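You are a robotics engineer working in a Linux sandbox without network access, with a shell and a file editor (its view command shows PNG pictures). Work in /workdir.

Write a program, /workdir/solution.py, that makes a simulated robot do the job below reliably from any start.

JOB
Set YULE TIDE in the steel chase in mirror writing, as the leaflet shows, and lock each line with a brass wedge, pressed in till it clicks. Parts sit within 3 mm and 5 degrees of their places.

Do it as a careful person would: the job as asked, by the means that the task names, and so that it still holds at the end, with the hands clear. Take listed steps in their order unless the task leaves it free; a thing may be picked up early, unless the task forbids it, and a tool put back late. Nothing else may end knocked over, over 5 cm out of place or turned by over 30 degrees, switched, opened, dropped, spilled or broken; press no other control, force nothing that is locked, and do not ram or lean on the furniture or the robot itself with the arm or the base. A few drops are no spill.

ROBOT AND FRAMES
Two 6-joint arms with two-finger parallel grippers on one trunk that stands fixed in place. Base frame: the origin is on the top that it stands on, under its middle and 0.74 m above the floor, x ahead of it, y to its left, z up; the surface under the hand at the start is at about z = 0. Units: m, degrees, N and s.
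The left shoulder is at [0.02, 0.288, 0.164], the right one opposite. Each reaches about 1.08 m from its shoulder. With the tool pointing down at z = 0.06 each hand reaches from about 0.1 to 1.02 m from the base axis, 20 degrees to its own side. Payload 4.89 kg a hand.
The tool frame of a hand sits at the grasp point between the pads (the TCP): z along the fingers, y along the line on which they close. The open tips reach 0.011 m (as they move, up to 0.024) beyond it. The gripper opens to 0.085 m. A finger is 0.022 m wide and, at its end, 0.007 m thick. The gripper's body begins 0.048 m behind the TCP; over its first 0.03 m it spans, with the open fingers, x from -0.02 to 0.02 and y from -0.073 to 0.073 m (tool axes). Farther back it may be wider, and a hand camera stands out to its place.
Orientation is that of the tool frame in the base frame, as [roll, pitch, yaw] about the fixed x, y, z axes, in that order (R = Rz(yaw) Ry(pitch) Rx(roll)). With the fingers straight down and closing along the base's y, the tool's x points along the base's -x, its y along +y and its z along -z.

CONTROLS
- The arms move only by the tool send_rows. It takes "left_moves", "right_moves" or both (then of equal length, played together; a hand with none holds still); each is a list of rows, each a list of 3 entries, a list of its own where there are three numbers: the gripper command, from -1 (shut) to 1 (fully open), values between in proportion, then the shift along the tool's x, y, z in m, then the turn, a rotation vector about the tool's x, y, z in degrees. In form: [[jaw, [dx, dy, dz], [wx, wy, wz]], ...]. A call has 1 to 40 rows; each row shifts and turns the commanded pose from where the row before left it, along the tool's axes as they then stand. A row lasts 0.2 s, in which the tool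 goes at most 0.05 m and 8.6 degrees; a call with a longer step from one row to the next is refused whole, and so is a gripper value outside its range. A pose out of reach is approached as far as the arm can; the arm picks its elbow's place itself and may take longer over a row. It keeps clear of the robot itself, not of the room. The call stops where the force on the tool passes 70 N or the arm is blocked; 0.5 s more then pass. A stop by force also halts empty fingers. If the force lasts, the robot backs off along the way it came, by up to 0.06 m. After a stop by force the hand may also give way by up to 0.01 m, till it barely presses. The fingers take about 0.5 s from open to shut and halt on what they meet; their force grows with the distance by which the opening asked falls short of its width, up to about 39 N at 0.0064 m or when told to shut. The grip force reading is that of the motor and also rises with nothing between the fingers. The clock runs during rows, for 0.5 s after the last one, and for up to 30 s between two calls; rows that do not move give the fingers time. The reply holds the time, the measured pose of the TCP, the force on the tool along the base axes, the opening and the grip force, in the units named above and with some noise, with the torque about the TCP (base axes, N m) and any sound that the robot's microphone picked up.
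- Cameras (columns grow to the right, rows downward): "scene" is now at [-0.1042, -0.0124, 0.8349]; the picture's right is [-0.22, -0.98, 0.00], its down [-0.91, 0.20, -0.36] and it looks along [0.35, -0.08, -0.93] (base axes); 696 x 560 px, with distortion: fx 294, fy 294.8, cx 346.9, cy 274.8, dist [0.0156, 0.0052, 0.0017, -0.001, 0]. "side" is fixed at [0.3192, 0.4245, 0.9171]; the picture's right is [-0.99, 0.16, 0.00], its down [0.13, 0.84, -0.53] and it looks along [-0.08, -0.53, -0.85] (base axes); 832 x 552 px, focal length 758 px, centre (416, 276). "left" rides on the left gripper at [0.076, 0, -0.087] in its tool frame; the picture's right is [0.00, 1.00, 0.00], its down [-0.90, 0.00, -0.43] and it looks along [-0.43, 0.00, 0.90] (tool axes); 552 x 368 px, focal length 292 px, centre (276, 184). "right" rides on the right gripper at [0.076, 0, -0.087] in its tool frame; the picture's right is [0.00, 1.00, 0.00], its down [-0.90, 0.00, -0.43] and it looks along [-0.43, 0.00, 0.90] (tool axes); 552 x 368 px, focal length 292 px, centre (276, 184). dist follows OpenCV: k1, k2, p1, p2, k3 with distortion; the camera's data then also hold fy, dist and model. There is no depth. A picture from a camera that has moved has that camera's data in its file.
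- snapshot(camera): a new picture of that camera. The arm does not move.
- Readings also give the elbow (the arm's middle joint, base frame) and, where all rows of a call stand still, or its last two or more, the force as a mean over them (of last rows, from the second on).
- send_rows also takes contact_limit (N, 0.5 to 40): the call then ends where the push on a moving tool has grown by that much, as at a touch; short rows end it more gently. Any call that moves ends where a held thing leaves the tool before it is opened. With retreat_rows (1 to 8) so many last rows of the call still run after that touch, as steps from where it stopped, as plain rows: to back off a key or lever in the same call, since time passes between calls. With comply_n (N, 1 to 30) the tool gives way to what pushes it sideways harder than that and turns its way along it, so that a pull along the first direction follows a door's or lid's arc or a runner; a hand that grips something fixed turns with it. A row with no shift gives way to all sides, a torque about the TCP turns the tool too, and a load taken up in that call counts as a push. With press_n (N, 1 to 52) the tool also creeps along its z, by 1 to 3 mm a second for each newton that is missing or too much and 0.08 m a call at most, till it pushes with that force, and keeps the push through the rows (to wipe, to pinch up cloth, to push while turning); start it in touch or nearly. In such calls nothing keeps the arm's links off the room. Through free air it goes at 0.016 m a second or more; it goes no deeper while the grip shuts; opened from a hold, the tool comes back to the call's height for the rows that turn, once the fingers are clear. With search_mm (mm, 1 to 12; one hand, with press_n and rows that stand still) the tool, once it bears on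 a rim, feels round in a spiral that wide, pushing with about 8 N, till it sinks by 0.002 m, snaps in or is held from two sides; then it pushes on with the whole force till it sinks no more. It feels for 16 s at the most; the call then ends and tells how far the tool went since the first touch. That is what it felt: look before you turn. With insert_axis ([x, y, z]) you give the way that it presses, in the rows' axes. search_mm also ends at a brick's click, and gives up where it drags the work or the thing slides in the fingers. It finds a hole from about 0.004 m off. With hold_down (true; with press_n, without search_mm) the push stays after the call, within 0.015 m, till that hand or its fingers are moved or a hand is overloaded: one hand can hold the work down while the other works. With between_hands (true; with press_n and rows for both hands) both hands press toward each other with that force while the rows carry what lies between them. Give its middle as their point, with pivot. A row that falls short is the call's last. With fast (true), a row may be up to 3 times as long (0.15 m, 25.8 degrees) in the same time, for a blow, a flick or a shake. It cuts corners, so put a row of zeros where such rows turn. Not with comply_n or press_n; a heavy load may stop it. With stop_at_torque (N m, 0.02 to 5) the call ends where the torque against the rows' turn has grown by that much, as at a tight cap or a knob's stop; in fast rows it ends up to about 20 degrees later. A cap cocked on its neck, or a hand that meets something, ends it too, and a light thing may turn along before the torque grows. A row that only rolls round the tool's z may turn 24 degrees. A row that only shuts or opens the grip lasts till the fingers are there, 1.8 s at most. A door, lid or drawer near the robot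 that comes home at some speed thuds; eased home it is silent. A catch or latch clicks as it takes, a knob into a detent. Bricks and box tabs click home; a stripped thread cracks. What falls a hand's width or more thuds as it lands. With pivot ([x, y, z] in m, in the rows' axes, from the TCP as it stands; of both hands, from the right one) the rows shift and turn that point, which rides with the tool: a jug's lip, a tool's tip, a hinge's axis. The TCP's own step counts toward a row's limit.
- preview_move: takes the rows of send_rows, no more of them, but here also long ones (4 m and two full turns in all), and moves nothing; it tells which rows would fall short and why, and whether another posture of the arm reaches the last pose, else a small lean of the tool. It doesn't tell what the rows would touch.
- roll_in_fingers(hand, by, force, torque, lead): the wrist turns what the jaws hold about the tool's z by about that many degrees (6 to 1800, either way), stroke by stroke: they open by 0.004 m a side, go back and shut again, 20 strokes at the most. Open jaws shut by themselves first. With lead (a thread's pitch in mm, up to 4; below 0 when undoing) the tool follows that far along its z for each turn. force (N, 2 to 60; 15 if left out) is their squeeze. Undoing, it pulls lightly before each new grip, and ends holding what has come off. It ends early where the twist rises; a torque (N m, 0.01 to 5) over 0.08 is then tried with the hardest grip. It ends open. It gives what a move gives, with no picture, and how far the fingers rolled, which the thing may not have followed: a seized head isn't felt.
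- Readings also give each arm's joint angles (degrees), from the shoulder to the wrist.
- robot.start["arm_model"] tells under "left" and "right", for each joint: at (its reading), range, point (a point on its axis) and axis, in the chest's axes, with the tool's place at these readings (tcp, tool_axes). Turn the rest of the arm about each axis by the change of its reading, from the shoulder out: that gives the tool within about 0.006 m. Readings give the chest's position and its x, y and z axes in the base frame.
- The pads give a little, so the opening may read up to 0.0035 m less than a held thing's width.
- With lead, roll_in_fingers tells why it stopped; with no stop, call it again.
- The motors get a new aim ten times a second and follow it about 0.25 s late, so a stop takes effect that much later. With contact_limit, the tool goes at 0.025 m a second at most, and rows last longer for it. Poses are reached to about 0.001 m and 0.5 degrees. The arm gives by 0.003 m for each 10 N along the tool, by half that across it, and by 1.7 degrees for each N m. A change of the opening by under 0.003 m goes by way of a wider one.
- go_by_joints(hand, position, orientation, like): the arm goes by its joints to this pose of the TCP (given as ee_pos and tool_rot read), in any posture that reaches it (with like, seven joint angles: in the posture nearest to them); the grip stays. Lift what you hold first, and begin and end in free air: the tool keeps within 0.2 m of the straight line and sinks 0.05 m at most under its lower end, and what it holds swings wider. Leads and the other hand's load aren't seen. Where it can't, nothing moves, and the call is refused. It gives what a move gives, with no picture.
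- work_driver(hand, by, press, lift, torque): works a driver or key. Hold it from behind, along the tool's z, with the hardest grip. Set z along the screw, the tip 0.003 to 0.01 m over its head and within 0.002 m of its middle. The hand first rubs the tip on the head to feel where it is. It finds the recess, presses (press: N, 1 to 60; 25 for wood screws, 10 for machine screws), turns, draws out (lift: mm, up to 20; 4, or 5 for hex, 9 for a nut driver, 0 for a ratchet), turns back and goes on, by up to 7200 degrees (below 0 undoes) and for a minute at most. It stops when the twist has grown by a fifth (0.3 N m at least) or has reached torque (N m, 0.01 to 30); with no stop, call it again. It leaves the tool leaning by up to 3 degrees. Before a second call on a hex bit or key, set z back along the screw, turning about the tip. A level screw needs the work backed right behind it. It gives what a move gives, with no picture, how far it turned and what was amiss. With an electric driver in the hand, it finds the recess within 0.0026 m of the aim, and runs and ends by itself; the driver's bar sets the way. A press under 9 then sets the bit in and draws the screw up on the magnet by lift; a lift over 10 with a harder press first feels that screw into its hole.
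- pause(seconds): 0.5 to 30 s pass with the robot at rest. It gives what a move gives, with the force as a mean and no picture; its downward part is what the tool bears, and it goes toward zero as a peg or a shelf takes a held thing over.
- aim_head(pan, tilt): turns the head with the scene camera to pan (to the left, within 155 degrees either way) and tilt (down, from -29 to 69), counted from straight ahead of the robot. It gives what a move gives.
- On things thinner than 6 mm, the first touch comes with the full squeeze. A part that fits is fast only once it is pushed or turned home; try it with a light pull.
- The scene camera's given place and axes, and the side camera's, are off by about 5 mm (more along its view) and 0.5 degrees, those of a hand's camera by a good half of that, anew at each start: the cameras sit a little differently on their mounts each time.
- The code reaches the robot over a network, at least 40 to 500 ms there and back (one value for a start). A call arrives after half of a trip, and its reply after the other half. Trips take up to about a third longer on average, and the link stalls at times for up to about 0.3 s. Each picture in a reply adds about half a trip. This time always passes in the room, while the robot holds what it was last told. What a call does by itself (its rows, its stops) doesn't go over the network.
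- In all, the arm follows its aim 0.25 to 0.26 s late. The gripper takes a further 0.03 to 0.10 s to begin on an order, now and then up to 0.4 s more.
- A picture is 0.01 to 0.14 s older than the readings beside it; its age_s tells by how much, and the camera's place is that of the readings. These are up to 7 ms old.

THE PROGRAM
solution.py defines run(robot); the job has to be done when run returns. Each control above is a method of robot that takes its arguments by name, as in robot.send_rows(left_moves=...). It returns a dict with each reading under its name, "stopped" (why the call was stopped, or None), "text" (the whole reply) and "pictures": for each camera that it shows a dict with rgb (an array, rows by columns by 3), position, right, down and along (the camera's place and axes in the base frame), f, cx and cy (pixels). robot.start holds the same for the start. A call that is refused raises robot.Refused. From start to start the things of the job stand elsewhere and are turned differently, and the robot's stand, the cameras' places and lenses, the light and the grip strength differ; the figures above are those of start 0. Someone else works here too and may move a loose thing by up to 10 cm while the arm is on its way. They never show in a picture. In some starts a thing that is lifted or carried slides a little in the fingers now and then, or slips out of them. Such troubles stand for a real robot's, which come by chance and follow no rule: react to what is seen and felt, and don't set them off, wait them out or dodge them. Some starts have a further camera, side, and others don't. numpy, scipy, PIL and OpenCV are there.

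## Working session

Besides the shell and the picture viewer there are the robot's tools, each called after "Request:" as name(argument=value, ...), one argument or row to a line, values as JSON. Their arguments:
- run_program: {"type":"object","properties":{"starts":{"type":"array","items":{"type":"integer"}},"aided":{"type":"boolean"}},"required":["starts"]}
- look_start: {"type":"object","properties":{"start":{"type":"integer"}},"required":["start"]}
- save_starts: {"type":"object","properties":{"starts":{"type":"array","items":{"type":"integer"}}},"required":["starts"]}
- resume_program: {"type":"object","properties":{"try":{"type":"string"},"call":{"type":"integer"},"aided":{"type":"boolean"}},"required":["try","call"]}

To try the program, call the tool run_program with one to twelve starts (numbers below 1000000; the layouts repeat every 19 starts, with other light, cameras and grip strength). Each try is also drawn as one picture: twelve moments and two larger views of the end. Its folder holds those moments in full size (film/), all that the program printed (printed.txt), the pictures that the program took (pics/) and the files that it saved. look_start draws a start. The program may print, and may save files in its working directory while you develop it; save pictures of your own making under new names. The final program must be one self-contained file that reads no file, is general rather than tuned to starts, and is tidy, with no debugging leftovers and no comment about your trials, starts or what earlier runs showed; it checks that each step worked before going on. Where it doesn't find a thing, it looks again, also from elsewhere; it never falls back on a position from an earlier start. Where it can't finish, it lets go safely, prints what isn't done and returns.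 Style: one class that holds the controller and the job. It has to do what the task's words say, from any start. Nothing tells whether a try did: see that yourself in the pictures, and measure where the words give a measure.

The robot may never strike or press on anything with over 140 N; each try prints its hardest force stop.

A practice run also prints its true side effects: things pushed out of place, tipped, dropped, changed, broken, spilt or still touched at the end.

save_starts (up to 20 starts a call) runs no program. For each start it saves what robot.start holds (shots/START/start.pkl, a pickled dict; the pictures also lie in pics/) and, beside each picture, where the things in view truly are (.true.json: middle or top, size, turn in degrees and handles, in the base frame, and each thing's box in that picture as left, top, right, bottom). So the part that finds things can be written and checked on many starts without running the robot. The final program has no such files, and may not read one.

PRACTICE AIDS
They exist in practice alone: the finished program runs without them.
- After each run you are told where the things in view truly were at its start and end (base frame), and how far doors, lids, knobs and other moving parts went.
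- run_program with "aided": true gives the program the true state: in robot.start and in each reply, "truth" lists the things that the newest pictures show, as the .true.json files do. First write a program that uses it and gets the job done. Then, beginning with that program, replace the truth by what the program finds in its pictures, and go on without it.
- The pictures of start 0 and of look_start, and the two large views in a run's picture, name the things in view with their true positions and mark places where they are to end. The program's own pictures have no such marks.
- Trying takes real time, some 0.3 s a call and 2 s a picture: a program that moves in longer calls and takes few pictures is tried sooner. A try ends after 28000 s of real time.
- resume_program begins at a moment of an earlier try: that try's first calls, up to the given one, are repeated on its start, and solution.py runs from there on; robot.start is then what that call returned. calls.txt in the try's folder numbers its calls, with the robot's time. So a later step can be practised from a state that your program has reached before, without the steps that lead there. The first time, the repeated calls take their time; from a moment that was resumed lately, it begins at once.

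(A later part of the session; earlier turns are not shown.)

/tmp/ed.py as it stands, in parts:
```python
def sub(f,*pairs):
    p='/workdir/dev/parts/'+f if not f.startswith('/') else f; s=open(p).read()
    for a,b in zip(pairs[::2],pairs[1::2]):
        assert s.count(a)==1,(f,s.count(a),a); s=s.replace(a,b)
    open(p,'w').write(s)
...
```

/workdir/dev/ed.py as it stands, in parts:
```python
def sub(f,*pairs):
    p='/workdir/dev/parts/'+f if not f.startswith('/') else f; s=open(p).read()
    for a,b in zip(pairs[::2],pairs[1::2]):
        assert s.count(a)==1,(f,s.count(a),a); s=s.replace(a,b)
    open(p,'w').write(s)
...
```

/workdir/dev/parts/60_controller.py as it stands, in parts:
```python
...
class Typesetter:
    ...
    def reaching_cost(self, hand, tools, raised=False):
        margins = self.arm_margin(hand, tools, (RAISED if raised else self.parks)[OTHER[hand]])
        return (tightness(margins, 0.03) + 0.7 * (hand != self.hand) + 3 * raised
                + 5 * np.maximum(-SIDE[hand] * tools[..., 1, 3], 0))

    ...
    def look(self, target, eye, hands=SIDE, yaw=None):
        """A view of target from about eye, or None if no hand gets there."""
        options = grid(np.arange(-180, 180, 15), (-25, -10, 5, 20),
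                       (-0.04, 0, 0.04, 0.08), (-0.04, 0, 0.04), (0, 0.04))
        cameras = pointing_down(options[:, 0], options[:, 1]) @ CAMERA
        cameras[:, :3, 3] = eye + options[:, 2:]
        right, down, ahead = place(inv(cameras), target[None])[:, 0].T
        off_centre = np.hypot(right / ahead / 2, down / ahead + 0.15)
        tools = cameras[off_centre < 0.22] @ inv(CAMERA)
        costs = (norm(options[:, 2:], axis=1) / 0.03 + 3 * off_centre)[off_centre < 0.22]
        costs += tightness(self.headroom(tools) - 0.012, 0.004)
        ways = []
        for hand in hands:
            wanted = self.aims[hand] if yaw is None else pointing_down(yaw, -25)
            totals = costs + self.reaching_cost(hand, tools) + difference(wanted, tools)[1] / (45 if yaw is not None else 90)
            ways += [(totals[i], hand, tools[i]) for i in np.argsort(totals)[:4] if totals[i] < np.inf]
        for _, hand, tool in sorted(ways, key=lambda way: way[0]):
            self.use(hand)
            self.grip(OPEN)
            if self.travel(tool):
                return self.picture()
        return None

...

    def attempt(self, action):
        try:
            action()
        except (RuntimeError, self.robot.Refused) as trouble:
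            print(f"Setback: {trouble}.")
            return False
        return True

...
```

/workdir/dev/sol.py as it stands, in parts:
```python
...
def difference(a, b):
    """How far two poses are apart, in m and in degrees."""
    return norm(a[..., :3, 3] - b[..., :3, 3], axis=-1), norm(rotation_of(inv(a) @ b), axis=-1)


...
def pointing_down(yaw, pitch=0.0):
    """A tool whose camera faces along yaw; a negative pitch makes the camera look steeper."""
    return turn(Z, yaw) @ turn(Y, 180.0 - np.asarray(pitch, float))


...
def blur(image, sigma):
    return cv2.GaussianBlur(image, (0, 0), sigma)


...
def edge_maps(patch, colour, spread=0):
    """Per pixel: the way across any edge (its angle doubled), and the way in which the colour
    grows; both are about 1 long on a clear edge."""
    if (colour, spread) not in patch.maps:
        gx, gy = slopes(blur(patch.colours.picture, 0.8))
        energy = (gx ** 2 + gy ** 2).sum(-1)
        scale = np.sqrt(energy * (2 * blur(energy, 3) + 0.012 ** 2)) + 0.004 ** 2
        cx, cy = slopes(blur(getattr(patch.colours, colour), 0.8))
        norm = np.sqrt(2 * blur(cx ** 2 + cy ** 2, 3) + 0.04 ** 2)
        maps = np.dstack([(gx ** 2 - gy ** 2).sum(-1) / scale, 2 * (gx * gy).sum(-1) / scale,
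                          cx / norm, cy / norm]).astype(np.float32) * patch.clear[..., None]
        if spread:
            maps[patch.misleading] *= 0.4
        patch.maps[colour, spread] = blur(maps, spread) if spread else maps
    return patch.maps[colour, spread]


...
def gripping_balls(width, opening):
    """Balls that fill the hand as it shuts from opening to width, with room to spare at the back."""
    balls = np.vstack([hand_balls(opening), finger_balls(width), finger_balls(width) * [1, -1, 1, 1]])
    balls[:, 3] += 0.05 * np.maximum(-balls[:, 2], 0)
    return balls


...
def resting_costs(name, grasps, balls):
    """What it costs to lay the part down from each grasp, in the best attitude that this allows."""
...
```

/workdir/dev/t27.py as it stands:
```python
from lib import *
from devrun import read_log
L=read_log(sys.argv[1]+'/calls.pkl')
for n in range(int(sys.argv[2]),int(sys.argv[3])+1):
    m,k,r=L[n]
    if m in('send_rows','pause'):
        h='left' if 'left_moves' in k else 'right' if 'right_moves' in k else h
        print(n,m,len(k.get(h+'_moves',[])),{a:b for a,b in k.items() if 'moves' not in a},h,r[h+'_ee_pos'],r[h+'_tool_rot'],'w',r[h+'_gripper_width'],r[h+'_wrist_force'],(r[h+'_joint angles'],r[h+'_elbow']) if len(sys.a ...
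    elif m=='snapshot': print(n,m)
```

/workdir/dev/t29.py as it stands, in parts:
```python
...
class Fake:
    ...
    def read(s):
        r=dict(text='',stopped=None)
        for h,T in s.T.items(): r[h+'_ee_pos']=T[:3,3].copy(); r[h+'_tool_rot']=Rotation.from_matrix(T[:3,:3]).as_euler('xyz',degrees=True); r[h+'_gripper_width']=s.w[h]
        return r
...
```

```bash
cd /workdir/dev; awk 'length>120{print FILENAME": "FNR": "length": "$0}' parts/*.py; for f in parts/*.py; do echo "$f: [$(tail -c 30 $f | od -c | tail -3 | head -2 | tr -s ' ' | tr '\n' ' ')]"; done; python -m pyflakes sol.py 2>&1 | head; python -m pycodestyle --max-line-length=120 sol.py 2>&1 | head
```

```text
parts/60_controller.py: 257: 125:             totals = costs + self.reaching_cost(hand, tools) + difference(wanted, tools)[1] / (45 if yaw is not None else 90)
parts/60_controller.py: 429: 123:             costs = 1 / np.maximum(holds, 0.1) - 1 + resting_costs(part.name, grasps, gripping_balls(width, width + 0.014))
parts/00_head.py: [0000000 i a l . t r a n s f o r m i m 0000020 p o r t R o t a t i o n \n ]
parts/10_geometry.py: [0000000 r n n p . m i n ( g a p s ,  0000020 a x i s = ( 0 , - 1 ) ) \n ]
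parts/20_robot.py: [0000000 ] \n r e t u r n n p . 0000020 v s t a c k ( b a l l s ) \n ]
parts/30_shapes.py: [0000000 ) , t u r n ( X , 9 0 ) ,  0000020 t u r n ( X , - 9 0 ) ] \n ]
parts/40_vision.py: [0000000 z e r o s ( 1 5 ) , l o s s = 0000020 " s o f t _ l 1 " ) . x ) \n ]
parts/50_room.py: [0000000 . a p p e n d ( f i t ) \n  0000020 r e t u r n p a r t s \n ]
parts/55_grasps.py: [0000000 1 - g a p s / a m p l e 0000020 , 0 ) , n p . i n f ) \n ]
parts/60_controller.py: [0000000 : \n T y p e s e t t e r 0000020 ( r o b o t ) . r u n ( ) \n ]
python3.13: No module named pyflakes
python3.13: No module named pycodestyle
```

```bash
cd /workdir/dev; head -c 60 parts/10_geometry.py parts/20_robot.py parts/30_shapes.py; python - <<'EOF'
from ed import *
for f in ('10_geometry.py','20_robot.py'):
    p='/workdir/dev/parts/'+f; s=open(p).read()
    if not s.startswith('\n'): open(p,'w').write('\n\n'+s)
sub('40_vision.py','''        norm = np.sqrt(2 * blur(cx ** 2 + cy ** 2, 3) + 0.04 ** 2)
''','''        contrast = np.sqrt(2 * blur(cx ** 2 + cy ** 2, 3) + 0.04 ** 2)
''','cx / norm, cy / norm]','cx / contrast, cy / contrast]')
sub('60_controller.py','''            wanted = self.aims[hand] if yaw is None else pointing_down(yaw, -25)
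            totals = costs + self.reaching_cost(hand, tools) + difference(wanted, tools)[1] / (45 if yaw is not None else 90)
''','''            wanted, leeway = (self.aims[hand], 90) if yaw is None else (pointing_down(yaw, -25), 45)
            totals = costs + self.reaching_cost(hand, tools) + difference(wanted, tools)[1] / leeway
''','''            costs = 1 / np.maximum(holds, 0.1) - 1 + resting_costs(part.name, grasps, gripping_balls(width, width + 0.014))
''','''            balls = gripping_balls(width, width + 0.014)
            costs = 1 / np.maximum(holds, 0.1) - 1 + resting_costs(part.name, grasps, balls)
''','''    def attempt(self, action):
        try:
            action()
        except (RuntimeError, self.robot.Refused) as trouble:
''','''    def attempt(self, action):
        """False if the action failed, was refused, or had pictures that show too little to work on."""
        try:
            action()
        except (RuntimeError, self.robot.Refused, ValueError, cv2.error) as trouble:
''')
EOF
./build.sh; cp stub.py ../solution.py; python - <<'EOF'
import ast,re
s=open('/workdir/dev/sol.py').read(); t=ast.parse(s)
names=[n.name for n in ast.walk(t) if isinstance(n,(ast.FunctionDef,ast.ClassDef))]+[x.id for n in t.body if isinstance(n,ast.Assign) for q in n.targets for x in ast.walk(q) if isinstance(x,ast.Name)]
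print('unused',[n for n in names if len(re.findall(r'\b'+n+r'\b',s))<2])
EOF
```

```text
==> parts/10_geometry.py <==
# ----------------------------------------------------------
==> parts/20_robot.py <==
# ----------------------------------------------------------
==> parts/30_shapes.py <==


# --------------------------------------------------------1478 sol.py
unused ['__init__']
```

Request:
run_program(
  starts=[102,103,107,109,112,113,114,115,116,117,118,132],
  aided=true,
)

```text
start 102: the program ran to its end; ended at 1253 s after 754 calls; force stops 0; side effects: none; picture: runs/020_start102/film.png
truly, at the start (base frame, m): letter y block middle [0.268, 0.208, 0.021], turned 87.0 degrees; letter u block middle [0.275, -0.369, 0.012], turned 157.0 degrees; letter l block middle [0.203, 0.029, 0.018], turned -48.0 degrees; letter e block middle [0.496, 0.025, 0.021], turned -170.0 degrees; letter t block middle [0.189, 0.162, 0.015], turned 138.0 degrees; letter i block middle [0.332, 0.214, 0.021], turned 95.0 degrees; letter d block middle [0.424, 0.184, 0.021], turned 2.0 degrees; letter e block middle [0.188, 0.262, 0.014], turned -143.0 degrees; brass wedge middle [0.352, -0.258, 0.019], turned 55.0 degrees; brass wedge middle [0.184, -0.1, 0.01], turned 164.0 degrees; red t-shirt middle [0.45, 0.429, 0.039]; type leaflet middle [0.633, -0.007, 0.133], turned -90.0 degrees; white shirt tray middle [0.455, 0.425, 0.025], turned -90.0 degrees; letter v block middle [0.45, -0.225, 0.021], turned -85.0 degrees; letter f block middle [0.37, -0.145, 0.021], turned -87.0 degrees; type project board middle [0.365, 0.005, 0.005], turned -90.0 degrees
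truly, at the end (base frame, m): letter y block middle [0.354, -0.045, 0.024], turned -90.0 degrees; letter u block middle [0.354, -0.013, 0.024], turned -90.0 degrees; letter l block middle [0.354, 0.014, 0.024], turned -90.0 degrees; letter e block middle [0.354, 0.04, 0.024], turned -90.0 degrees; letter t block middle [0.286, -0.041, 0.024], turned -90.0 degrees; letter i block middle [0.286, -0.02, 0.024], turned -90.0 degrees; letter d block middle [0.286, 0.004, 0.024], turned -90.0 degrees; letter e block middle [0.286, 0.035, 0.024], turned -90.0 degrees; brass wedge middle [0.286, 0.057, 0.022], turned 90.0 degrees; brass wedge middle [0.354, 0.062, 0.022], turned 90.0 degrees; red t-shirt middle [0.45, 0.429, 0.039]; blue t-shirt middle [0.459, -0.41, 0.038]; white shirt tray middle [0.455, 0.425, 0.025], turned -90.0 degrees; letter v block middle [0.45, -0.225, 0.021], turned -85.0 degrees; grey shirt tray middle [0.455, -0.415, 0.025], turned -90.0 degrees; letter f block middle [0.37, -0.145, 0.021], turned -87.0 degrees
Both lines are set and locked.
calls 754 clock 1252.1 real 1235 cpu 72

start 103: the program ran to its end; ended at 1084 s after 719 calls; force stops 0; side effects: none; picture: runs/020_start103/film.png
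truly, at the start (base frame, m): letter y block middle [0.434, -0.05, 0.021], turned -83.0 degrees; letter u block middle [0.24, -0.314, 0.021], turned -159.0 degrees; letter l block middle [0.197, -0.167, 0.012], turned -166.0 degrees; letter e block middle [0.428, -0.225, 0.021], turned 173.0 degrees; letter t block middle [0.207, 0.053, 0.018], turned -98.0 degrees; letter i block middle [0.468, 0.143, 0.021], turned 159.0 degrees; letter d block middle [0.203, 0.151, 0.018], turned -30.0 degrees; letter e block middle [0.392, 0.146, 0.021], turned 79.0 degrees; brass wedge middle [0.444, -0.13, 0.019], turned -26.0 degrees; brass wedge middle [0.217, -0.409, 0.008], turned 83.0 degrees; red t-shirt middle [0.45, 0.329, 0.039]; blue t-shirt middle [0.459, -0.51, 0.038]; letter v block middle [0.45, -0.325, 0.021], turned -85.0 degrees; white shirt tray middle [0.455, 0.325, 0.025], turned -90.0 degrees; grey shirt tray middle [0.455, -0.515, 0.025], turned -90.0 degrees; type leaflet middle [0.625, -0.095, 0.133], turned -90.0 degrees
truly, at the end (base frame, m): letter y block middle [0.354, -0.145, 0.024], turned -90.0 degrees; letter u block middle [0.354, -0.113, 0.024], turned -90.0 degrees; letter l block middle [0.354, -0.086, 0.024], turned -90.0 degrees; letter e block middle [0.354, -0.06, 0.024], turned -90.0 degrees; letter t block middle [0.286, -0.141, 0.024], turned -90.0 degrees; letter i block middle [0.285, -0.12, 0.024], turned -90.0 degrees; letter d block middle [0.285, -0.096, 0.024], turned -90.0 degrees; letter e block middle [0.285, -0.065, 0.024], turned -90.0 degrees; brass wedge middle [0.286, -0.043, 0.022], turned 90.0 degrees; brass wedge middle [0.354, -0.038, 0.022], turned 90.0 degrees; red t-shirt middle [0.45, 0.329, 0.039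]; blue t-shirt middle [0.459, -0.51, 0.038]; white shirt tray middle [0.455, 0.325, 0.025], turned -90.0 degrees; grey shirt tray middle [0.455, -0.515, 0.025], turned -90.0 degrees; letter v block middle [0.45, -0.325, 0.021], turned -85.0 degrees; letter f block middle [0.37, -0.245, 0.021], turned -87.0 degrees
Both lines are set and locked.
calls 719 clock 1083.5 real 1168 cpu 65

start 107: the program ran to its end; ended at 1125 s after 697 calls; force stops 0; side effects: none; picture: runs/020_start107/film.png
truly, at the start (base frame, m): letter y block middle [0.437, 0.086, 0.021], turned 77.0 degrees; letter u block middle [0.306, -0.268, 0.021], turned 118.0 degrees; letter l block middle [0.178, 0.276, 0.021], turned -37.0 degrees; letter e block middle [0.372, -0.281, 0.021], turned -92.0 degrees; letter t block middle [0.112, -0.085, 0.012], turned -69.0 degrees; letter i block middle [0.14, 0.049, 0.012], turned -43.0 degrees; letter d block middle [0.451, 0.282, 0.021], turned -139.0 degrees; letter e block middle [0.375, 0.279, 0.021], turned -168.0 degrees; brass wedge middle [0.33, 0.129, 0.019], turned 116.0 degrees; brass wedge middle [0.432, -0.076, 0.019], turned -94.0 degrees; type leaflet middle [0.575, 0.005, 0.133], turned -90.0 degrees; red t-shirt middle [0.4, 0.429, 0.039]; white shirt tray middle [0.405, 0.425, 0.025], turned -90.0 degrees; letter f block middle [0.32, -0.145, 0.021], turned -87.0 degrees; type project board middle [0.315, 0.005, 0.005], turned -90.0 degrees; letter v block middle [0.4, -0.225, 0.021], turned -85.0 degrees
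truly, at the end (base frame, m): letter y block middle [0.304, -0.045, 0.024], turned -90.0 degrees; letter u block middle [0.304, -0.013, 0.024], turned -90.0 degrees; letter l block middle [0.304, 0.014, 0.024], turned -90.0 degrees; letter e block middle [0.236, 0.035, 0.024], turned -90.0 degrees; letter t block middle [0.236, -0.041, 0.024], turned -90.0 degrees; letter i block middle [0.236, -0.02, 0.024], turned -90.0 degrees; letter d block middle [0.236, 0.004, 0.024], turned -90.0 degrees; letter e block middle [0.304, 0.04, 0.024], turned -90.0 degrees; brass wedge middle [0.304, 0.062, 0.022], turned -90.0 degrees; brass wedge middle [0.236, 0.057, 0.022], turned -90.0 degrees; blue t-shirt middle [0.409, -0.41, 0.038]; red t-shirt middle [0.4, 0.429, 0.039]; grey shirt tray middle [0.405, -0.415, 0.025], turned -90.0 degrees; white shirt tray middle [0.405, 0.425, 0.025], turned -90.0 degrees; letter v block middle [0.4, -0.225, 0.021], turned -85.0 degrees; letter f block middle [0.32, -0.145, 0.021], turned -87.0 degrees
Both lines are set and locked.
calls 697 clock 1124.5 real 1122 cpu 53

start 109: the program ran to its end; ended at 1009 s after 773 calls; force stops 0; side effects: none; picture: runs/020_start109/film.png
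truly, at the start (base frame, m): letter y block middle [0.349, 0.172, 0.021], turned 20.0 degrees; letter u block middle [0.152, -0.204, 0.012], turned -132.0 degrees; letter l block middle [0.41, 0.145, 0.021], turned -126.0 degrees; letter e block middle [0.467, -0.088, 0.021], turned 108.0 degrees; letter t block middle [0.479, 0.094, 0.021], turned 110.0 degrees; letter i block middle [0.343, 0.291, 0.021], turned 171.0 degrees; letter d block middle [0.274, 0.267, 0.021], turned 179.0 degrees; letter e block middle [0.22, 0.148, 0.021], turned 99.0 degrees; brass wedge middle [0.247, -0.233, 0.019], turned -53.0 degrees; brass wedge middle [0.223, -0.14, 0.019], turned -19.0 degrees; type leaflet middle [0.625, 0.005, 0.133], turned -90.0 degrees; red t-shirt middle [0.45, 0.429, 0.039]; letter v block middle [0.45, -0.225, 0.021], turned -85.0 degrees; white shirt tray middle [0.455, 0.425, 0.025], turned -90.0 degrees; letter f block middle [0.37, -0.145, 0.021], turned -87.0 degrees; blue t-shirt middle [0.459, -0.41, 0.038]
truly, at the end (base frame, m): letter y block middle [0.354, -0.045, 0.024], turned -90.0 degrees; letter u block middle [0.354, -0.013, 0.024], turned -90.0 degrees; letter l block middle [0.354, 0.014, 0.024], turned -90.0 degrees; letter e block middle [0.286, 0.035, 0.024], turned -90.0 degrees; letter t block middle [0.286, -0.041, 0.024], turned -90.0 degrees; letter i block middle [0.286, -0.02, 0.024], turned -90.0 degrees; letter d block middle [0.286, 0.004, 0.024], turned -90.0 degrees; letter e block middle [0.354, 0.04, 0.024], turned -90.0 degrees; brass wedge middle [0.286, 0.057, 0.022], turned -91.0 degrees; brass wedge middle [0.354, 0.062, 0.022], turned -91.0 degrees; red t-shirt middle [0.45, 0.429, 0.039]; blue t-shirt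 middle [0.459, -0.41, 0.038]; white shirt tray middle [0.455, 0.425, 0.025], turned -90.0 degrees; grey shirt tray middle [0.455, -0.415, 0.025], turned -90.0 degrees; letter v block middle [0.45, -0.225, 0.021], turned -85.0 degrees; letter f block middle [0.37, -0.145, 0.021], turned -87.0 degrees
Setback: the fingers missed the E.
Both lines are set and locked.
calls 773 clock 1009.1 real 1082 cpu 50

start 112: the program ran to its end; ended at 2172 s after 1488 calls; force stops 0; side effects: none; picture: runs/020_start112/film.png
truly, at the start (base frame, m): letter y block middle [0.115, 0.159, 0.012], turned -25.0 degrees; letter u block middle [0.198, -0.304, 0.021], turned 68.0 degrees; letter l block middle [0.078, 0.071, 0.012], turned -137.0 degrees; letter e block middle [0.335, -0.328, 0.021], turned 141.0 degrees; letter t block middle [0.431, 0.04, 0.021], turned 62.0 degrees; letter i block middle [0.287, 0.215, 0.021], turned 57.0 degrees; letter d block middle [0.385, -0.033, 0.021], turned 158.0 degrees; letter e block middle [0.387, 0.17, 0.021], turned 131.0 degrees; brass wedge middle [0.448, -0.134, 0.019], turned 163.0 degrees; brass wedge middle [0.237, -0.192, 0.019], turned 13.0 degrees; type leaflet middle [0.575, -0.045, 0.133], turned -90.0 degrees; letter v block middle [0.4, -0.275, 0.021], turned -85.0 degrees; letter f block middle [0.32, -0.195, 0.021], turned -87.0 degrees; red t-shirt middle [0.4, 0.379, 0.039]; white shirt tray middle [0.405, 0.375, 0.025], turned -90.0 degrees; type project board middle [0.315, -0.045, 0.005], turned -90.0 degrees
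truly, at the end (base frame, m): letter y block middle [0.304, -0.095, 0.024], turned -90.0 degrees; letter u block middle [0.303, -0.063, 0.024], turned -90.0 degrees; letter l block middle [0.303, -0.036, 0.024], turned -90.0 degrees; letter e block middle [0.303, -0.01, 0.024], turned -90.0 degrees; letter t block middle [0.235, -0.091, 0.024], turned -90.0 degrees; letter i block middle [0.235, -0.07, 0.024], turned 90.0 degrees; letter d block middle [0.235, -0.046, 0.024], turned -90.0 degrees; letter e block middle [0.235, -0.015, 0.024], turned -90.0 degrees; brass wedge middle [0.303, 0.013, 0.022], turned 90.0 degrees; brass wedge middle [0.235, 0.007, 0.022], turned 90.0 degrees; red t-shirt middle [0.4, 0.379, 0.039]; blue t-shirt middle [0.409, -0.46, 0.038]; white shirt tray middle [0.405, 0.375, 0.025], turned -90.0 degrees; grey shirt tray middle [0.405, -0.465, 0.025], turned -90.0 degrees; letter v block middle [0.4, -0.275, 0.021], turned -85.0 degrees; letter f block middle [0.32, -0.195, 0.021], turned -87.0 degrees
Setback: the Y slipped out of the fingers.
Setback: the U slipped out of the fingers.
Setback: the fingers missed the U.
Setback: the U slipped out of the fingers.
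Setback: the E is not in its place.
Both lines are set and locked.
calls 1488 clock 2171.9 real 2293 cpu 252

start 113: the program ran to its end; ended at 1234 s after 796 calls; force stops 0; side effects: none; picture: runs/020_start113/film.png
truly, at the start (base frame, m): letter y block middle [0.434, -0.072, 0.021], turned 117.0 degrees; letter u block middle [0.094, -0.284, 0.012], turned 12.0 degrees; letter l block middle [0.135, 0.121, 0.012], turned -118.0 degrees; letter e block middle [0.403, -0.181, 0.021], turned 176.0 degrees; letter t block middle [0.211, -0.398, 0.018], turned -66.0 degrees; letter i block middle [0.255, 0.121, 0.021], turned -59.0 degrees; letter d block middle [0.309, 0.033, 0.021], turned 176.0 degrees; letter e block middle [0.414, 0.175, 0.021], turned -141.0 degrees; brass wedge middle [0.21, -0.296, 0.019], turned 27.0 degrees; brass wedge middle [0.131, -0.105, 0.01], turned -89.0 degrees; type leaflet middle [0.575, -0.095, 0.133], turned -90.0 degrees; type project board middle [0.315, -0.095, 0.005], turned -90.0 degrees; steel type chase middle [0.27, -0.095, 0.016], turned -90.0 degrees; letter p block middle [0.23, 0.055, 0.021], turned -96.0 degrees; letter f block middle [0.32, -0.245, 0.021], turned -87.0 degrees; blue t-shirt middle [0.409, -0.509, 0.038]
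truly, at the end (base frame, m): letter y block middle [0.304, -0.145, 0.024], turned -90.0 degrees; letter u block middle [0.304, -0.113, 0.024], turned -90.0 degrees; letter l block middle [0.304, -0.086, 0.024], turned -90.0 degrees; letter e block middle [0.303, -0.06, 0.024], turned -90.0 degrees; letter t block middle [0.236, -0.141, 0.024], turned -90.0 degrees; letter i block middle [0.236, -0.119, 0.024], turned 90.0 degrees; letter d block middle [0.236, -0.096, 0.024], turned -90.0 degrees; letter e block middle [0.236, -0.065, 0.024], turned -90.0 degrees; brass wedge middle [0.236, -0.042, 0.022], turned 89.0 degrees; brass wedge middle [0.304, -0.037, 0.022], turned 90.0 degrees; red t-shirt middle [0.4, 0.329, 0.039]; blue t-shirt middle [0.409, -0.509, 0.038]; white shirt tray middle [0.405, 0.325, 0.025], turned -90.0 degrees; grey shirt tray middle [0.405, -0.515, 0.025], turned -90.0 degrees; letter v block middle [0.4, -0.325, 0.021], turned -85.0 degrees; letter f block middle [0.32, -0.245, 0.021], turned -87.0 degrees
Both lines are set and locked.
calls 796 clock 1233.4 real 1275 cpu 81

start 114: the program ran to its end; ended at 1104 s after 690 calls; force stops 0; side effects: none; picture: runs/020_start114/film.png
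truly, at the start (base frame, m): letter y block middle [0.149, 0.223, 0.017], turned 54.0 degrees; letter u block middle [0.287, -0.31, 0.021], turned -177.0 degrees; letter l block middle [0.15, -0.062, 0.017], turned -93.0 degrees; letter e block middle [0.219, -0.287, 0.021], turned -126.0 degrees; letter t block middle [0.42, -0.107, 0.021], turned -5.0 degrees; letter i block middle [0.148, 0.035, 0.016], turned 47.0 degrees; letter d block middle [0.398, 0.088, 0.021], turned 54.0 degrees; letter e block middle [0.078, 0.111, 0.012], turned 127.0 degrees; brass wedge middle [0.239, -0.412, 0.01], turned -171.0 degrees; brass wedge middle [0.129, -0.197, 0.01], turned 91.0 degrees; type leaflet middle [0.578, 0.007, 0.133], turned -89.0 degrees; blue t-shirt middle [0.409, -0.459, 0.038]; letter v block middle [0.4, -0.275, 0.021], turned -85.0 degrees; grey shirt tray middle [0.405, -0.465, 0.025], turned -90.0 degrees; red t-shirt middle [0.4, 0.379, 0.039]; white shirt tray middle [0.405, 0.375, 0.025], turned -90.0 degrees
truly, at the end (base frame, m): letter y block middle [0.306, -0.095, 0.024], turned -91.0 degrees; letter u block middle [0.306, -0.063, 0.024], turned -91.0 degrees; letter l block middle [0.306, -0.036, 0.024], turned -91.0 degrees; letter e block middle [0.306, -0.011, 0.024], turned -91.0 degrees; letter t block middle [0.237, -0.091, 0.024], turned -91.0 degrees; letter i block middle [0.238, -0.069, 0.024], turned -91.0 degrees; letter d block middle [0.238, -0.045, 0.024], turned -91.0 degrees; letter e block middle [0.238, -0.015, 0.024], turned -91.0 degrees; brass wedge middle [0.238, 0.008, 0.022], turned -91.0 degrees; brass wedge middle [0.307, 0.012, 0.022], turned 89.0 degrees; blue t-shirt middle [0.409, -0.459, 0.038];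 red t-shirt middle [0.4, 0.379, 0.039]; grey shirt tray middle [0.405, -0.465, 0.025], turned -90.0 degrees; white shirt tray middle [0.405, 0.375, 0.025], turned -90.0 degrees; letter v block middle [0.4, -0.275, 0.021], turned -85.0 degrees; letter f block middle [0.32, -0.195, 0.021], turned -87.0 degrees
Both lines are set and locked.
calls 690 clock 1103.3 real 1136 cpu 43

start 115: the program ran to its end; ended at 1202 s after 714 calls; force stops 0; side effects: none; picture: runs/020_start115/film.png
truly, at the start (base frame, m): letter y block middle [0.443, 0.052, 0.021], turned 94.0 degrees; letter u block middle [0.127, -0.086, 0.012], turned -178.0 degrees; letter l block middle [0.225, 0.346, 0.021], turned 142.0 degrees; letter e block middle [0.29, -0.022, 0.021], turned 1.0 degrees; letter t block middle [0.152, 0.007, 0.012], turned 41.0 degrees; letter i block middle [0.328, 0.215, 0.021], turned -91.0 degrees; letter d block middle [0.184, 0.192, 0.012], turned 112.0 degrees; letter e block middle [0.464, 0.145, 0.021], turned -115.0 degrees; brass wedge middle [0.282, -0.131, 0.019], turned 91.0 degrees; brass wedge middle [0.2, 0.078, 0.015], turned -120.0 degrees; type leaflet middle [0.625, 0.105, 0.133], turned -90.0 degrees; letter v block middle [0.45, -0.125, 0.021], turned -85.0 degrees; red t-shirt middle [0.45, 0.529, 0.039]; letter f block middle [0.37, -0.045, 0.021], turned -87.0 degrees; white shirt tray middle [0.455, 0.525, 0.025], turned -90.0 degrees; type project board middle [0.365, 0.105, 0.005], turned -90.0 degrees
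truly, at the end (base frame, m): letter y block middle [0.353, 0.055, 0.024], turned -90.0 degrees; letter u block middle [0.353, 0.086, 0.024], turned -90.0 degrees; letter l block middle [0.353, 0.114, 0.024], turned -90.0 degrees; letter e block middle [0.353, 0.139, 0.024], turned -90.0 degrees; letter t block middle [0.285, 0.058, 0.024], turned -90.0 degrees; letter i block middle [0.285, 0.08, 0.024], turned -90.0 degrees; letter d block middle [0.285, 0.103, 0.024], turned -90.0 degrees; letter e block middle [0.285, 0.134, 0.024], turned -89.0 degrees; brass wedge middle [0.285, 0.157, 0.022], turned 90.0 degrees; brass wedge middle [0.353, 0.162, 0.022], turned 90.0 degrees; blue t-shirt middle [0.459, -0.31, 0.038]; grey shirt tray middle [0.455, -0.315, 0.025], turned -90.0 degrees; red t-shirt middle [0.45, 0.529, 0.039]; letter p block middle [0.28, 0.255, 0.021], turned -96.0 degrees; white shirt tray middle [0.455, 0.525, 0.025], turned -90.0 degrees; letter v block middle [0.45, -0.125, 0.021], turned -85.0 degrees
Setback: the U is not in its place.
Setback: the fingers missed the U.
Both lines are set and locked.
calls 714 clock 1202.0 real 1165 cpu 48

start 116: the program ran to its end; ended at 1569 s after 954 calls; force stops 0; side effects: none; picture: runs/020_start116/film.png
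truly, at the start (base frame, m): letter y block middle [0.15, -0.042, 0.012], turned 95.0 degrees; letter u block middle [0.432, -0.06, 0.021], turned 52.0 degrees; letter l block middle [0.358, 0.266, 0.021], turned 96.0 degrees; letter e block middle [0.472, 0.179, 0.021], turned 84.0 degrees; letter t block middle [0.279, -0.264, 0.021], turned 66.0 degrees; letter i block middle [0.195, 0.176, 0.007], turned 21.0 degrees; letter d block middle [0.258, 0.305, 0.02], turned -166.0 degrees; letter e block middle [0.346, 0.193, 0.021], turned 2.0 degrees; brass wedge middle [0.486, -0.013, 0.019], turned 171.0 degrees; brass wedge middle [0.243, -0.187, 0.019], turned -110.0 degrees; type leaflet middle [0.625, 0.005, 0.133], turned -90.0 degrees; letter v block middle [0.45, -0.225, 0.021], turned -85.0 degrees; letter f block middle [0.37, -0.145, 0.021], turned -87.0 degrees; red t-shirt middle [0.45, 0.429, 0.039]; blue t-shirt middle [0.459, -0.41, 0.038]; type project board middle [0.365, 0.005, 0.005], turned -90.0 degrees
truly, at the end (base frame, m): letter y block middle [0.354, -0.045, 0.024], turned -90.0 degrees; letter u block middle [0.354, -0.013, 0.024], turned -90.0 degrees; letter l block middle [0.354, 0.014, 0.024], turned -90.0 degrees; letter e block middle [0.286, 0.035, 0.024], turned -90.0 degrees; letter t block middle [0.286, -0.041, 0.024], turned -90.0 degrees; letter i block middle [0.286, -0.02, 0.024], turned -90.0 degrees; letter d block middle [0.286, 0.004, 0.024], turned -90.0 degrees; letter e block middle [0.354, 0.04, 0.024], turned -90.0 degrees; brass wedge middle [0.286, 0.057, 0.022], turned -90.0 degrees; brass wedge middle [0.354, 0.062, 0.022], turned -90.0 degrees; red t-shirt middle [0.45, 0.429, 0.039]; blue t-shirt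 middle [0.459, -0.41, 0.038]; white shirt tray middle [0.455, 0.425, 0.025], turned -90.0 degrees; grey shirt tray middle [0.455, -0.415, 0.025], turned -90.0 degrees; letter v block middle [0.45, -0.225, 0.021], turned -85.0 degrees; letter f block middle [0.371, -0.145, 0.021], turned -87.0 degrees
Setback: the U slipped out of the fingers.
Both lines are set and locked.
calls 954 clock 1568.5 real 1557 cpu 94

start 117: the program ran to its end; ended at 1110 s after 727 calls; force stops 0; side effects: none; picture: runs/020_start117/film.png
truly, at the start (base frame, m): letter y block middle [0.206, 0.263, 0.018], turned 178.0 degrees; letter u block middle [0.467, -0.088, 0.021], turned 47.0 degrees; letter l block middle [0.294, 0.293, 0.021], turned -52.0 degrees; letter e block middle [0.482, 0.012, 0.021], turned 52.0 degrees; letter t block middle [0.183, -0.11, 0.012], turned 179.0 degrees; letter i block middle [0.202, 0.138, 0.017], turned -132.0 degrees; letter d block middle [0.411, 0.201, 0.021], turned -112.0 degrees; letter e block middle [0.559, 0.265, 0.012], turned -10.0 degrees; brass wedge middle [0.21, 0.02, 0.017], turned 94.0 degrees; brass wedge middle [0.269, -0.271, 0.019], turned -37.0 degrees; type leaflet middle [0.625, 0.005, 0.133], turned -90.0 degrees; red t-shirt middle [0.45, 0.429, 0.039]; white shirt tray middle [0.455, 0.425, 0.025], turned -90.0 degrees; type project board middle [0.365, 0.005, 0.005], turned -90.0 degrees; steel type chase middle [0.32, 0.005, 0.016], turned -90.0 degrees; letter f block middle [0.37, -0.145, 0.021], turned -87.0 degrees
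truly, at the end (base frame, m): letter y block middle [0.354, -0.045, 0.024], turned -90.0 degrees; letter u block middle [0.354, -0.013, 0.024], turned -90.0 degrees; letter l block middle [0.354, 0.014, 0.024], turned -90.0 degrees; letter e block middle [0.354, 0.041, 0.024], turned -90.0 degrees; letter t block middle [0.286, -0.041, 0.024], turned -90.0 degrees; letter i block middle [0.286, -0.02, 0.024], turned 90.0 degrees; letter d block middle [0.286, 0.005, 0.024], turned -90.0 degrees; letter e block middle [0.559, 0.265, 0.012], turned -10.0 degrees; brass wedge middle [0.21, 0.019, 0.017], turned 93.0 degrees; brass wedge middle [0.354, 0.063, 0.022], turned -90.0 degrees; blue t-shirt middle [0.459, -0.41, 0.038]; red t-shirt middle [0.45, 0.429, 0.039]; letter v block middle [0.45, -0.225, 0.021], turned -85.0 degrees; grey shirt tray middle [0.455, -0.415, 0.025], turned -90.0 degrees; white shirt tray middle [0.455, 0.425, 0.025], turned -90.0 degrees; letter f block middle [0.37, -0.145, 0.021], turned -87.0 degrees
Setback: there is no way to take the E.
Setback: there is no way to take the E.
Setback: there is no way to take the E.
Setback: there is no way to take the E.
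Setback: there is no way to take the E.
Setback: there is no way to take the E.
Setback: there is no way to take the E.
Setback: there is no way to take the E.
Setback: there is no way to take the E.
Setback: there is no way to take the E.
Setback: there is no way to take the E.
Setback: there is no way to take the E.
Setback: there is no way to take the E.
Setback: there is no way to take the E.
Setback: there is no way to take the E.
Setback: there is no way to take the E.
Not set: E, wedge.
calls 727 clock 1109.3 real 1196 cpu 127

start 118: the program ran to its end; ended at 1407 s after 886 calls; force stops 0; side effects: none; picture: runs/020_start118/film.png
truly, at the start (base frame, m): letter y block middle [0.244, 0.228, 0.021], turned -108.0 degrees; letter u block middle [0.161, -0.123, 0.021], turned -63.0 degrees; letter l block middle [0.116, -0.017, 0.021], turned -22.0 degrees; letter e block middle [0.374, 0.089, 0.021], turned -25.0 degrees; letter t block middle [0.094, -0.201, 0.012], turned 5.0 degrees; letter i block middle [0.107, 0.041, 0.018], turned 104.0 degrees; letter d block middle [0.422, 0.28, 0.019], turned 65.0 degrees; letter e block middle [0.356, 0.177, 0.021], turned -120.0 degrees; brass wedge middle [0.106, -0.105, 0.01], turned 3.0 degrees; brass wedge middle [0.325, -0.304, 0.008], turned -90.0 degrees; type leaflet middle [0.525, 0.005, 0.133], turned -90.0 degrees; red t-shirt middle [0.35, 0.429, 0.039]; white shirt tray middle [0.355, 0.425, 0.025], turned -90.0 degrees; letter v block middle [0.35, -0.225, 0.021], turned -85.0 degrees; letter f block middle [0.27, -0.145, 0.021], turned -87.0 degrees; blue t-shirt middle [0.359, -0.41, 0.038]
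truly, at the end (base frame, m): letter y block middle [0.253, -0.045, 0.024], turned -90.0 degrees; letter u block middle [0.253, -0.013, 0.024], turned -90.0 degrees; letter l block middle [0.253, 0.014, 0.024], turned -90.0 degrees; letter e block middle [0.184, 0.035, 0.024], turned -90.0 degrees; letter t block middle [0.185, -0.041, 0.024], turned -90.0 degrees; letter i block middle [0.184, -0.02, 0.024], turned 90.0 degrees; letter d block middle [0.184, 0.004, 0.024], turned -90.0 degrees; letter e block middle [0.252, 0.04, 0.024], turned -90.0 degrees; brass wedge middle [0.252, 0.063, 0.022], turned -90.0 degrees; brass wedge middle [0.184, 0.057, 0.022], turned 91.0 degrees; red t-shirt middle [0.35, 0.429, 0.039]; blue t-shirt middle [0.359, -0.41, 0.038]; grey shirt tray middle [0.355, -0.416, 0.025], turned -90.0 degrees; white shirt tray middle [0.355, 0.425, 0.025], turned -90.0 degrees; letter v block middle [0.35, -0.225, 0.021], turned -85.0 degrees; letter f block middle [0.27, -0.145, 0.021], turned -87.0 degrees
Both lines are set and locked.
calls 886 clock 1406.7 real 1477 cpu 111

start 132: the program ran to its end; ended at 707 s after 417 calls; force stops 0; side effects: none; picture: runs/020_start132/film.png
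truly, at the start (base frame, m): letter y block middle [0.434, -0.072, 0.021], turned 117.0 degrees; letter u block middle [0.094, -0.284, 0.012], turned 12.0 degrees; letter l block middle [0.135, 0.121, 0.012], turned -118.0 degrees; letter e block middle [0.403, -0.181, 0.021], turned 176.0 degrees; letter t block middle [0.211, -0.398, 0.018], turned -66.0 degrees; letter i block middle [0.255, 0.121, 0.021], turned -59.0 degrees; letter d block middle [0.309, 0.033, 0.021], turned 176.0 degrees; letter e block middle [0.414, 0.175, 0.021], turned -141.0 degrees; brass wedge middle [0.21, -0.296, 0.019], turned 27.0 degrees; brass wedge middle [0.131, -0.105, 0.01], turned -89.0 degrees; type leaflet middle [0.575, -0.095, 0.133], turned -90.0 degrees; blue t-shirt middle [0.409, -0.509, 0.038]; grey shirt tray middle [0.405, -0.515, 0.025], turned -90.0 degrees; type project board middle [0.315, -0.095, 0.005], turned -90.0 degrees; red t-shirt middle [0.4, 0.329, 0.039]
truly, at the end (base frame, m): letter y block middle [0.304, -0.145, 0.024], turned -90.0 degrees; letter u block middle [0.381, -0.046, 0.021], turned -150.0 degrees; letter l block middle [0.135, 0.121, 0.012], turned -118.0 degrees; letter e block middle [0.403, -0.181, 0.021], turned 176.0 degrees; letter t block middle [0.212, -0.399, 0.018], turned -67.0 degrees; letter i block middle [0.255, 0.121, 0.021], turned -59.0 degrees; letter d block middle [0.309, 0.033, 0.021], turned 176.0 degrees; letter e block middle [0.414, 0.175, 0.021], turned -141.0 degrees; brass wedge middle [0.21, -0.296, 0.019], turned 27.0 degrees; brass wedge middle [0.131, -0.105, 0.01], turned -89.0 degrees; red t-shirt middle [0.4, 0.329, 0.039]; blue t-shirt middle [0.409, -0.509, 0.038]; white shirt tray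 middle [0.405, 0.325, 0.025], turned -90.0 degrees; grey shirt tray middle [0.405, -0.515, 0.025], turned -90.0 degrees; letter v block middle [0.4, -0.325, 0.021], turned -85.0 degrees; letter f block middle [0.32, -0.245, 0.021], turned -87.0 degrees
Setback: the fingers missed the Y.
Setback: something lies on the spot.
Setback: something lies on the spot.
Setback: something lies on the spot.
Setback: something lies on the spot.
Setback: something lies on the spot.
Setback: something lies on the spot.
Setback: something lies on the spot.
Setback: something lies on the spot.
Setback: something lies on the spot.
Setback: something lies on the spot.
Setback: something lies on the spot.
Setback: something lies on the spot.
Setback: something lies on the spot.
Setback: something lies on the spot.
Setback: something lies on the spot.
Setback: something lies on the spot.
Not set: U, L, E, wedge, T, I, D, E, wedge.
calls 417 clock 706.6 real 922 cpu 165
```

```bash
cd /workdir/dev; cut -c1-260 ../runs/020_start132/trace.txt | head -90
```

```text
[137] SURVEY 1 cpu 32 chase [ 0.2709 -0.0953] -89.85 D(309,32 t0 q0.85) V(401,-325 t0 q0.87) P(230,55 t0 q0.83) Y(435,-72 t0 q0.81) F(321,-245 t0 q0.83) E(404,-181 t0 q0.76) E(414,175 t0 q0.74) I(255,120 t0 q0.76) T(213,-398 t22 q0.73) U(96,-284 t0 q0.61) wedg
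[145]   identify 2 Y t0 q0.92 sure [ 0.435 -0.072  0.02 ] {} | true Y t0 err [ 1.2 -0.2 -0.5] dyaw 0.4
[145]   way Y right c3.6 SET lean0 ax1 sp14
[150]     pick_up Y q0.96 d [-0.1 -0.4  0. ] [0.  0.  0.1] 
[156] SETBACK the fingers missed the Y
[167]   identify 2 I t90 q0.26 unsure [ 0.454 -0.09   0.016] {} | true Y t0 err [ 44.5 -81.3  -5. ] dyaw 63.3
[238]     look from [0.57 0.4  0.37] -> [0.53 0.36 0.41]
[242]     look from [0.37 0.47 0.37] -> [0.33 0.43 0.41]
[263] SURVEY 2 cpu 22 chase [ 0.2709 -0.0953] -89.85 V(401,-325 t0 q0.90) D(309,33 t0 q0.83) P(230,55 t0 q0.82) F(321,-245 t0 q0.85) Y(410,-9 t0 q0.78) E(404,-181 t0 q0.74) E(414,174 t0 q0.73) T(213,-398 t22 q0.79) I(255,121 t0 q0.76) wedge(132,-105 t0 q0.80) 
[271]   identify 2 Y t0 q0.97 sure [ 0.41  -0.009  0.02 ] {} | true Y t0 err [ 0.4 -0.3 -0.5] dyaw 0.1
[271]   way Y right c0.9 SET lean0 ax1 sp14
[278]     pick_up Y q0.94 d [ 0.6 -1.   0. ] [ 0.   0.  -0.1] 
[285] INSERT Y right clock 404
[289]     follow_chase chase q0.92 d [-0.5  0.3  0. ] [0. 0. 0.] 
[297]      feel False [-8.5 -0.2  9. ] [-0.  -0.1 -0. ] [0.2, 0.7, 0.9] 
[298]      press True [-8.3 -0.6  4.4] [-0.  -0.1 -0. ] [-0.4, -0.7, 0.3] 
[301]      feel False [-0.7 -0.6  6.5] [-0.  -0.1 -0. ] [-0.6, 1.4, -0.4] 
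[308]     follow_chase chase q1.02 d [0.5 0.5 0. ] [0.  0.  0.1] 
[319]   identify 2 U t0 q0.77 sure [ 0.095 -0.284  0.012] {} | true U t0 err [ 1.2  0.  -0.5] dyaw 0.8
[319]   way U right c10.9 shift lean30 ax0 sp14
[324]     pick_up U q0.77 d [0.3 1.5 0. ] [0. 0. 0.] 
[336] SETBACK something lies on the spot
[341] SETBACK something lies on the spot
[346] SETBACK something lies on the spot
[351] SETBACK something lies on the spot
[356] SETBACK something lies on the spot
[361] SETBACK something lies on the spot
[366] SETBACK something lies on the spot
[373] SETBACK something lies on the spot
[381] SETBACK something lies on the spot
[386] SETBACK something lies on the spot
[390] SETBACK something lies on the spot
[394] SETBACK something lies on the spot
[398] SETBACK something lies on the spot
[402] SETBACK something lies on the spot
[406] SETBACK something lies on the spot
```

```bash
cd /workdir/dev; cut -c1-260 ../runs/020_start117/trace.txt | tail -50; head -3 ../runs/020_start117/trace.txt | cut -c1-500
```

```text
[439]   identify 3 I t18 q0.69 sure [0.202 0.139 0.017] {} | true I t18 err [-0.4  1.3  0.5] dyaw -0.2
[439]   way I right^ c4.7 SET lean18 ax1 sp14
[449] preview: right hand would fall short: row 9, 10, 11, 12, 13 (row 9: the arm would meet the other arm; short by 0.042 m and 4.0 degrees; another posture of the 
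[455]     pick_up I q0.51 d [-2.1  0.6  0.6] [ 0.3 -0.3  1.4] 
[462] INSERT I right clock 727
[466]     follow_chase chase q0.97 d [-0.5 -0.3  0. ] [0.  0.  0.2] 
[475]      feel False [-7.8 -0.   0.7] [-0.  0.  0.] [0.2, 0.3, 0.9] 
[477]      feel False [2.3 0.  3.7] [0.1 0.1 0. ] [0.5, 1.5, -0.6] 
[491]     follow_chase chase q1.11 d [-0.5  0.   0. ] [0.  0.  0.3] 
[491]     is_seated I q0.60 d [1.  0.1 0. ] [0.  0.  0.3] 
[502]   identify 2 D t0 q0.94 sure [0.411 0.202 0.02 ] {} | true D t0 err [ 0.3  0.6 -0.5] dyaw -0.1
[502]   way D left c1.1 SET lean0 ax1 sp14
[507]     pick_up D q0.97 d [-0.1  0.3  0. ] [0.  0.  0.2] 
[511] INSERT D left clock 805
[515]     follow_chase chase q1.01 d [0.4 0.5 0. ] [0.  0.  0.1] 
[524]      feel False [-7.4  0.2 -0. ] [-0.  -0.   0.2] [0.5, 1.1, 0.8] 
[526]      feel False [1.3 0.4 2.6] [-0.  -0.   0.2] [0.0, 2.5, 0.1] 
[533]     follow_chase chase q1.00 d [0.6 0.6 0. ] [0.  0.  0.1] 
[544]   identify 2 E t0 q0.81 sure [0.56  0.265 0.012] {} | true E t0 err [ 1.   0.1 -0.5] dyaw -0.3
[544] SETBACK there is no way to take the E
[556]   identify 2 E t0 q0.84 sure [0.56  0.265 0.012] {} | true E t0 err [ 0.8  0.1 -0.5] dyaw -0.2
[556] SETBACK there is no way to take the E
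[568]   identify 2 E t0 q0.83 sure [0.559 0.265 0.012] {} | true E t0 err [ 0.4 -0.  -0.5] dyaw -0.1
[568] SETBACK there is no way to take the E
[580]   identify 2 E t0 q0.83 sure [0.56  0.265 0.012] {} | true E t0 err [ 0.6 -0.  -0.5] dyaw 0.2
[580] SETBACK there is no way to take the E
[592]   identify 2 E t0 q0.84 sure [0.56  0.265 0.012] {} | true E t0 err [ 0.5  0.1 -0.5] dyaw -0.3
[592] SETBACK there is no way to take the E
[604]   identify 2 E t0 q0.84 sure [0.559 0.265 0.012] {} | true E t0 err [ 0.5 -0.  -0.5] dyaw 0.1
[604] SETBACK there is no way to take the E
[616]   identify 2 E t0 q0.83 sure [0.56  0.265 0.012] {} | true E t0 err [ 0.6  0.2 -0.5] dyaw -0.2
[616] SETBACK there is no way to take the E
[628]   identify 2 E t0 q0.83 sure [0.56  0.265 0.012] {} | true E t0 err [ 0.7 -0.1 -0.5] dyaw -0.2
[628] SETBACK there is no way to take the E
[640]   identify 2 E t0 q0.84 sure [0.56  0.265 0.012] {} | true E t0 err [ 0.6  0.1 -0.5] dyaw -0.2
[640] SETBACK there is no way to take the E
[652]   identify 2 E t0 q0.83 sure [0.56  0.265 0.012] {} | true E t0 err [ 0.6 -0.  -0.5] dyaw 0.1
[652] SETBACK there is no way to take the E
[664]   identify 2 E t0 q0.83 sure [0.56  0.265 0.012] {} | true E t0 err [ 0.7 -0.1 -0.5] dyaw -0.3
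[664] SETBACK there is no way to take the E
[676]   identify 2 E t0 q0.84 sure [0.56  0.265 0.012] {} | true E t0 err [ 0.8  0.1 -0.5] dyaw -0.0
[676] SETBACK there is no way to take the E
[688]   identify 2 E t0 q0.84 sure [0.56  0.265 0.012] {} | true E t0 err [ 0.6  0.1 -0.5] dyaw -0.1
[688] SETBACK there is no way to take the E
[700]   identify 2 E t0 q0.83 sure [0.56  0.265 0.012] {} | true E t0 err [ 0.8  0.1 -0.5] dyaw -0.1
[700] SETBACK there is no way to take the E
[712]   identify 2 E t0 q0.84 sure [0.56  0.265 0.012] {} | true E t0 err [ 0.6  0.  -0.5] dyaw -0.1
[712] SETBACK there is no way to take the E
[724]   identify 2 E t0 q0.83 sure [0.56  0.265 0.012] {} | true E t0 err [ 0.5 -0.1 -0.5] dyaw -0.0
[724] SETBACK there is no way to take the E
[40]     look from [ 0.65 -0.46  0.37] -> None
[40]     look from [ 0.45 -0.53  0.37] -> None
[68]     look from [0.65 0.48 0.37] -> None
```

```bash
cd /workdir/dev; python t27.py ../runs/020_start132 325 352 | cut -c1-220; cat t23.py; python t23.py ../runs/020_start132 324
```

```text
325 send_rows 9 {'contact_limit': 4} right [0.0903, -0.2617, 0.0592] [180.0, 29.9, 102.9] w 0.0453 [0.5, 0.7, -0.3]  
326 send_rows 3 {'contact_limit': 4} right [0.0896, -0.2626, 0.0589] [180.0, 29.9, 102.9] w 0.0453 [0.1, 0.7, 0.2]  
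327 send_rows 3 {'contact_limit': 4} right [0.0906, -0.263, 0.0599] [180.0, 29.9, 102.9] w 0.0453 [0.1, 0.4, 0.1]  
328 send_rows 3 {'contact_limit': 4} right [0.091, -0.2624, 0.0591] [180.0, 29.9, 102.9] w 0.0453 [-0.2, 0.4, 0.2]  
329 send_rows 14 {'contact_limit': 4} right [0.0904, -0.262, 0.0311] [180.0, 29.9, 102.9] w 0.0453 [0.0, -0.1, -0.3]  
330 send_rows 1 {} right [0.0911, -0.2626, 0.0313] [180.0, 29.9, 102.9] w 0.0306 [0.9, 0.6, 0.6]  
331 send_rows 3 {} right [0.0886, -0.262, 0.1019] [-179.9, 29.9, 102.9] w 0.0306 [-0.7, 0.7, 0.5]  
332 send_rows 1 {} right [0.0893, -0.2617, 0.1099] [-179.9, 29.9, 102.9] w 0.0306 [0.8, 0.4, -0.5]  
334 send_rows 7 {} right [0.2885, -0.3098, 0.1092] [-179.9, 29.9, 90.1] w 0.0306 [-0.3, -0.1, -1.0]  
335 send_rows 11 {'contact_limit': 4} right [0.2886, -0.3074, 0.0575] [-179.8, 29.8, 90.1] w 0.0306 [0.2, -0.7, -0.1]  
336 send_rows 22 {'contact_limit': 3} right [0.2885, -0.3076, 0.0554] [-179.9, 29.8, 90.1] w 0.0306 [0.0, 0.1, 1.1]  stopped in row 4 (right hand): the force on the tool changed
337 send_rows 2 {} right [0.289, -0.3081, 0.1099] [-179.9, 29.7, 90.1] w 0.0306 [0.9, 0.4, -0.3]  
339 send_rows 9 {} right [0.4027, -0.0766, 0.1101] [180.0, 30.0, 119.7] w 0.0306 [0.1, -0.3, -0.2]  
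340 send_rows 11 {'contact_limit': 4} right [0.4037, -0.0777, 0.0561] [-180.0, 30.0, 120.1] w 0.0306 [0.1, 0.4, 0.5]  
341 send_rows 20 {'contact_limit': 3} right [0.4038, -0.0775, 0.0552] [-180.0, 30.0, 120.1] w 0.0306 [-1.0, -0.2, 0.3]  stopped in row 3 (right hand): the force on the tool changed
342 send_rows 2 {} right [0.4033, -0.0781, 0.1095] [180.0, 29.9, 120.1] w 0.0306 [-0.9, -0.3, -0.1]  
344 send_rows 4 {} right [0.4044, 0.013, 0.1098] [-179.9, 30.0, 120.1] w 0.0306 [-0.1, 0.3, 0.6]  
345 send_rows 11 {'contact_limit': 4} right [0.4022, 0.0135, 0.057] [180.0, 30.0, 120.1] w 0.0306 [1.2, 0.0, -0.5]  
346 send_rows 21 {'contact_limit': 3} right [0.4023, 0.0125, 0.0554] [179.9, 30.0, 120.1] w 0.0306 [-0.4, -0.6, 0.4]  stopped in row 3 (right hand): the force on the tool changed
347 send_rows 2 {} right [0.4022, 0.0124, 0.1102] [180.0, 29.9, 120.1] w 0.0306 [-0.3, 0.1, -0.9]  
349 send_rows 5 {} right [0.3772, 0.0951, 0.11] [-179.7, 30.0, 150.2] w 0.0306 [0.7, 0.0, 0.2]  
350 send_rows 11 {'contact_limit': 4} right [0.3779, 0.0953, 0.0568] [-179.7, 30.0, 150.1] w 0.0306 [0.4, 0.2, -0.2]  
351 send_rows 21 {'contact_limit': 3} right [0.3779, 0.0954, 0.0553] [-179.7, 30.0, 150.1] w 0.0306 [0.4, 0.4, -0.1]  stopped in row 3 (right hand): the force on the tool changed
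352 send_rows 2 {} right [0.3772, 0.0962, 0.11] [-179.7, 29.9, 150.1] w 0.0306 [0.2, 0.7, -1.0]  
from lib import *
from devrun import read_log
L=read_log(sys.argv[1]+'/calls.pkl'); ims=[]
for n in map(int,sys.argv[2:]):
    m,k,r=L[n]; assert m=='snapshot',(n,m)
    im=r['pictures'][k['camera']]['rgb'].copy(); cv2.putText(im,str(n),(5,20),0,0.7,(255,255,0),2); ims.append(im)
while len(ims)%3: ims.append(0*ims[0])
from PIL import Image
Image.fromarray(np.vstack([np.hstack(ims[i:i+3]) for i in range(0,len(ims),3)])).save('../tmp/m.png')
```

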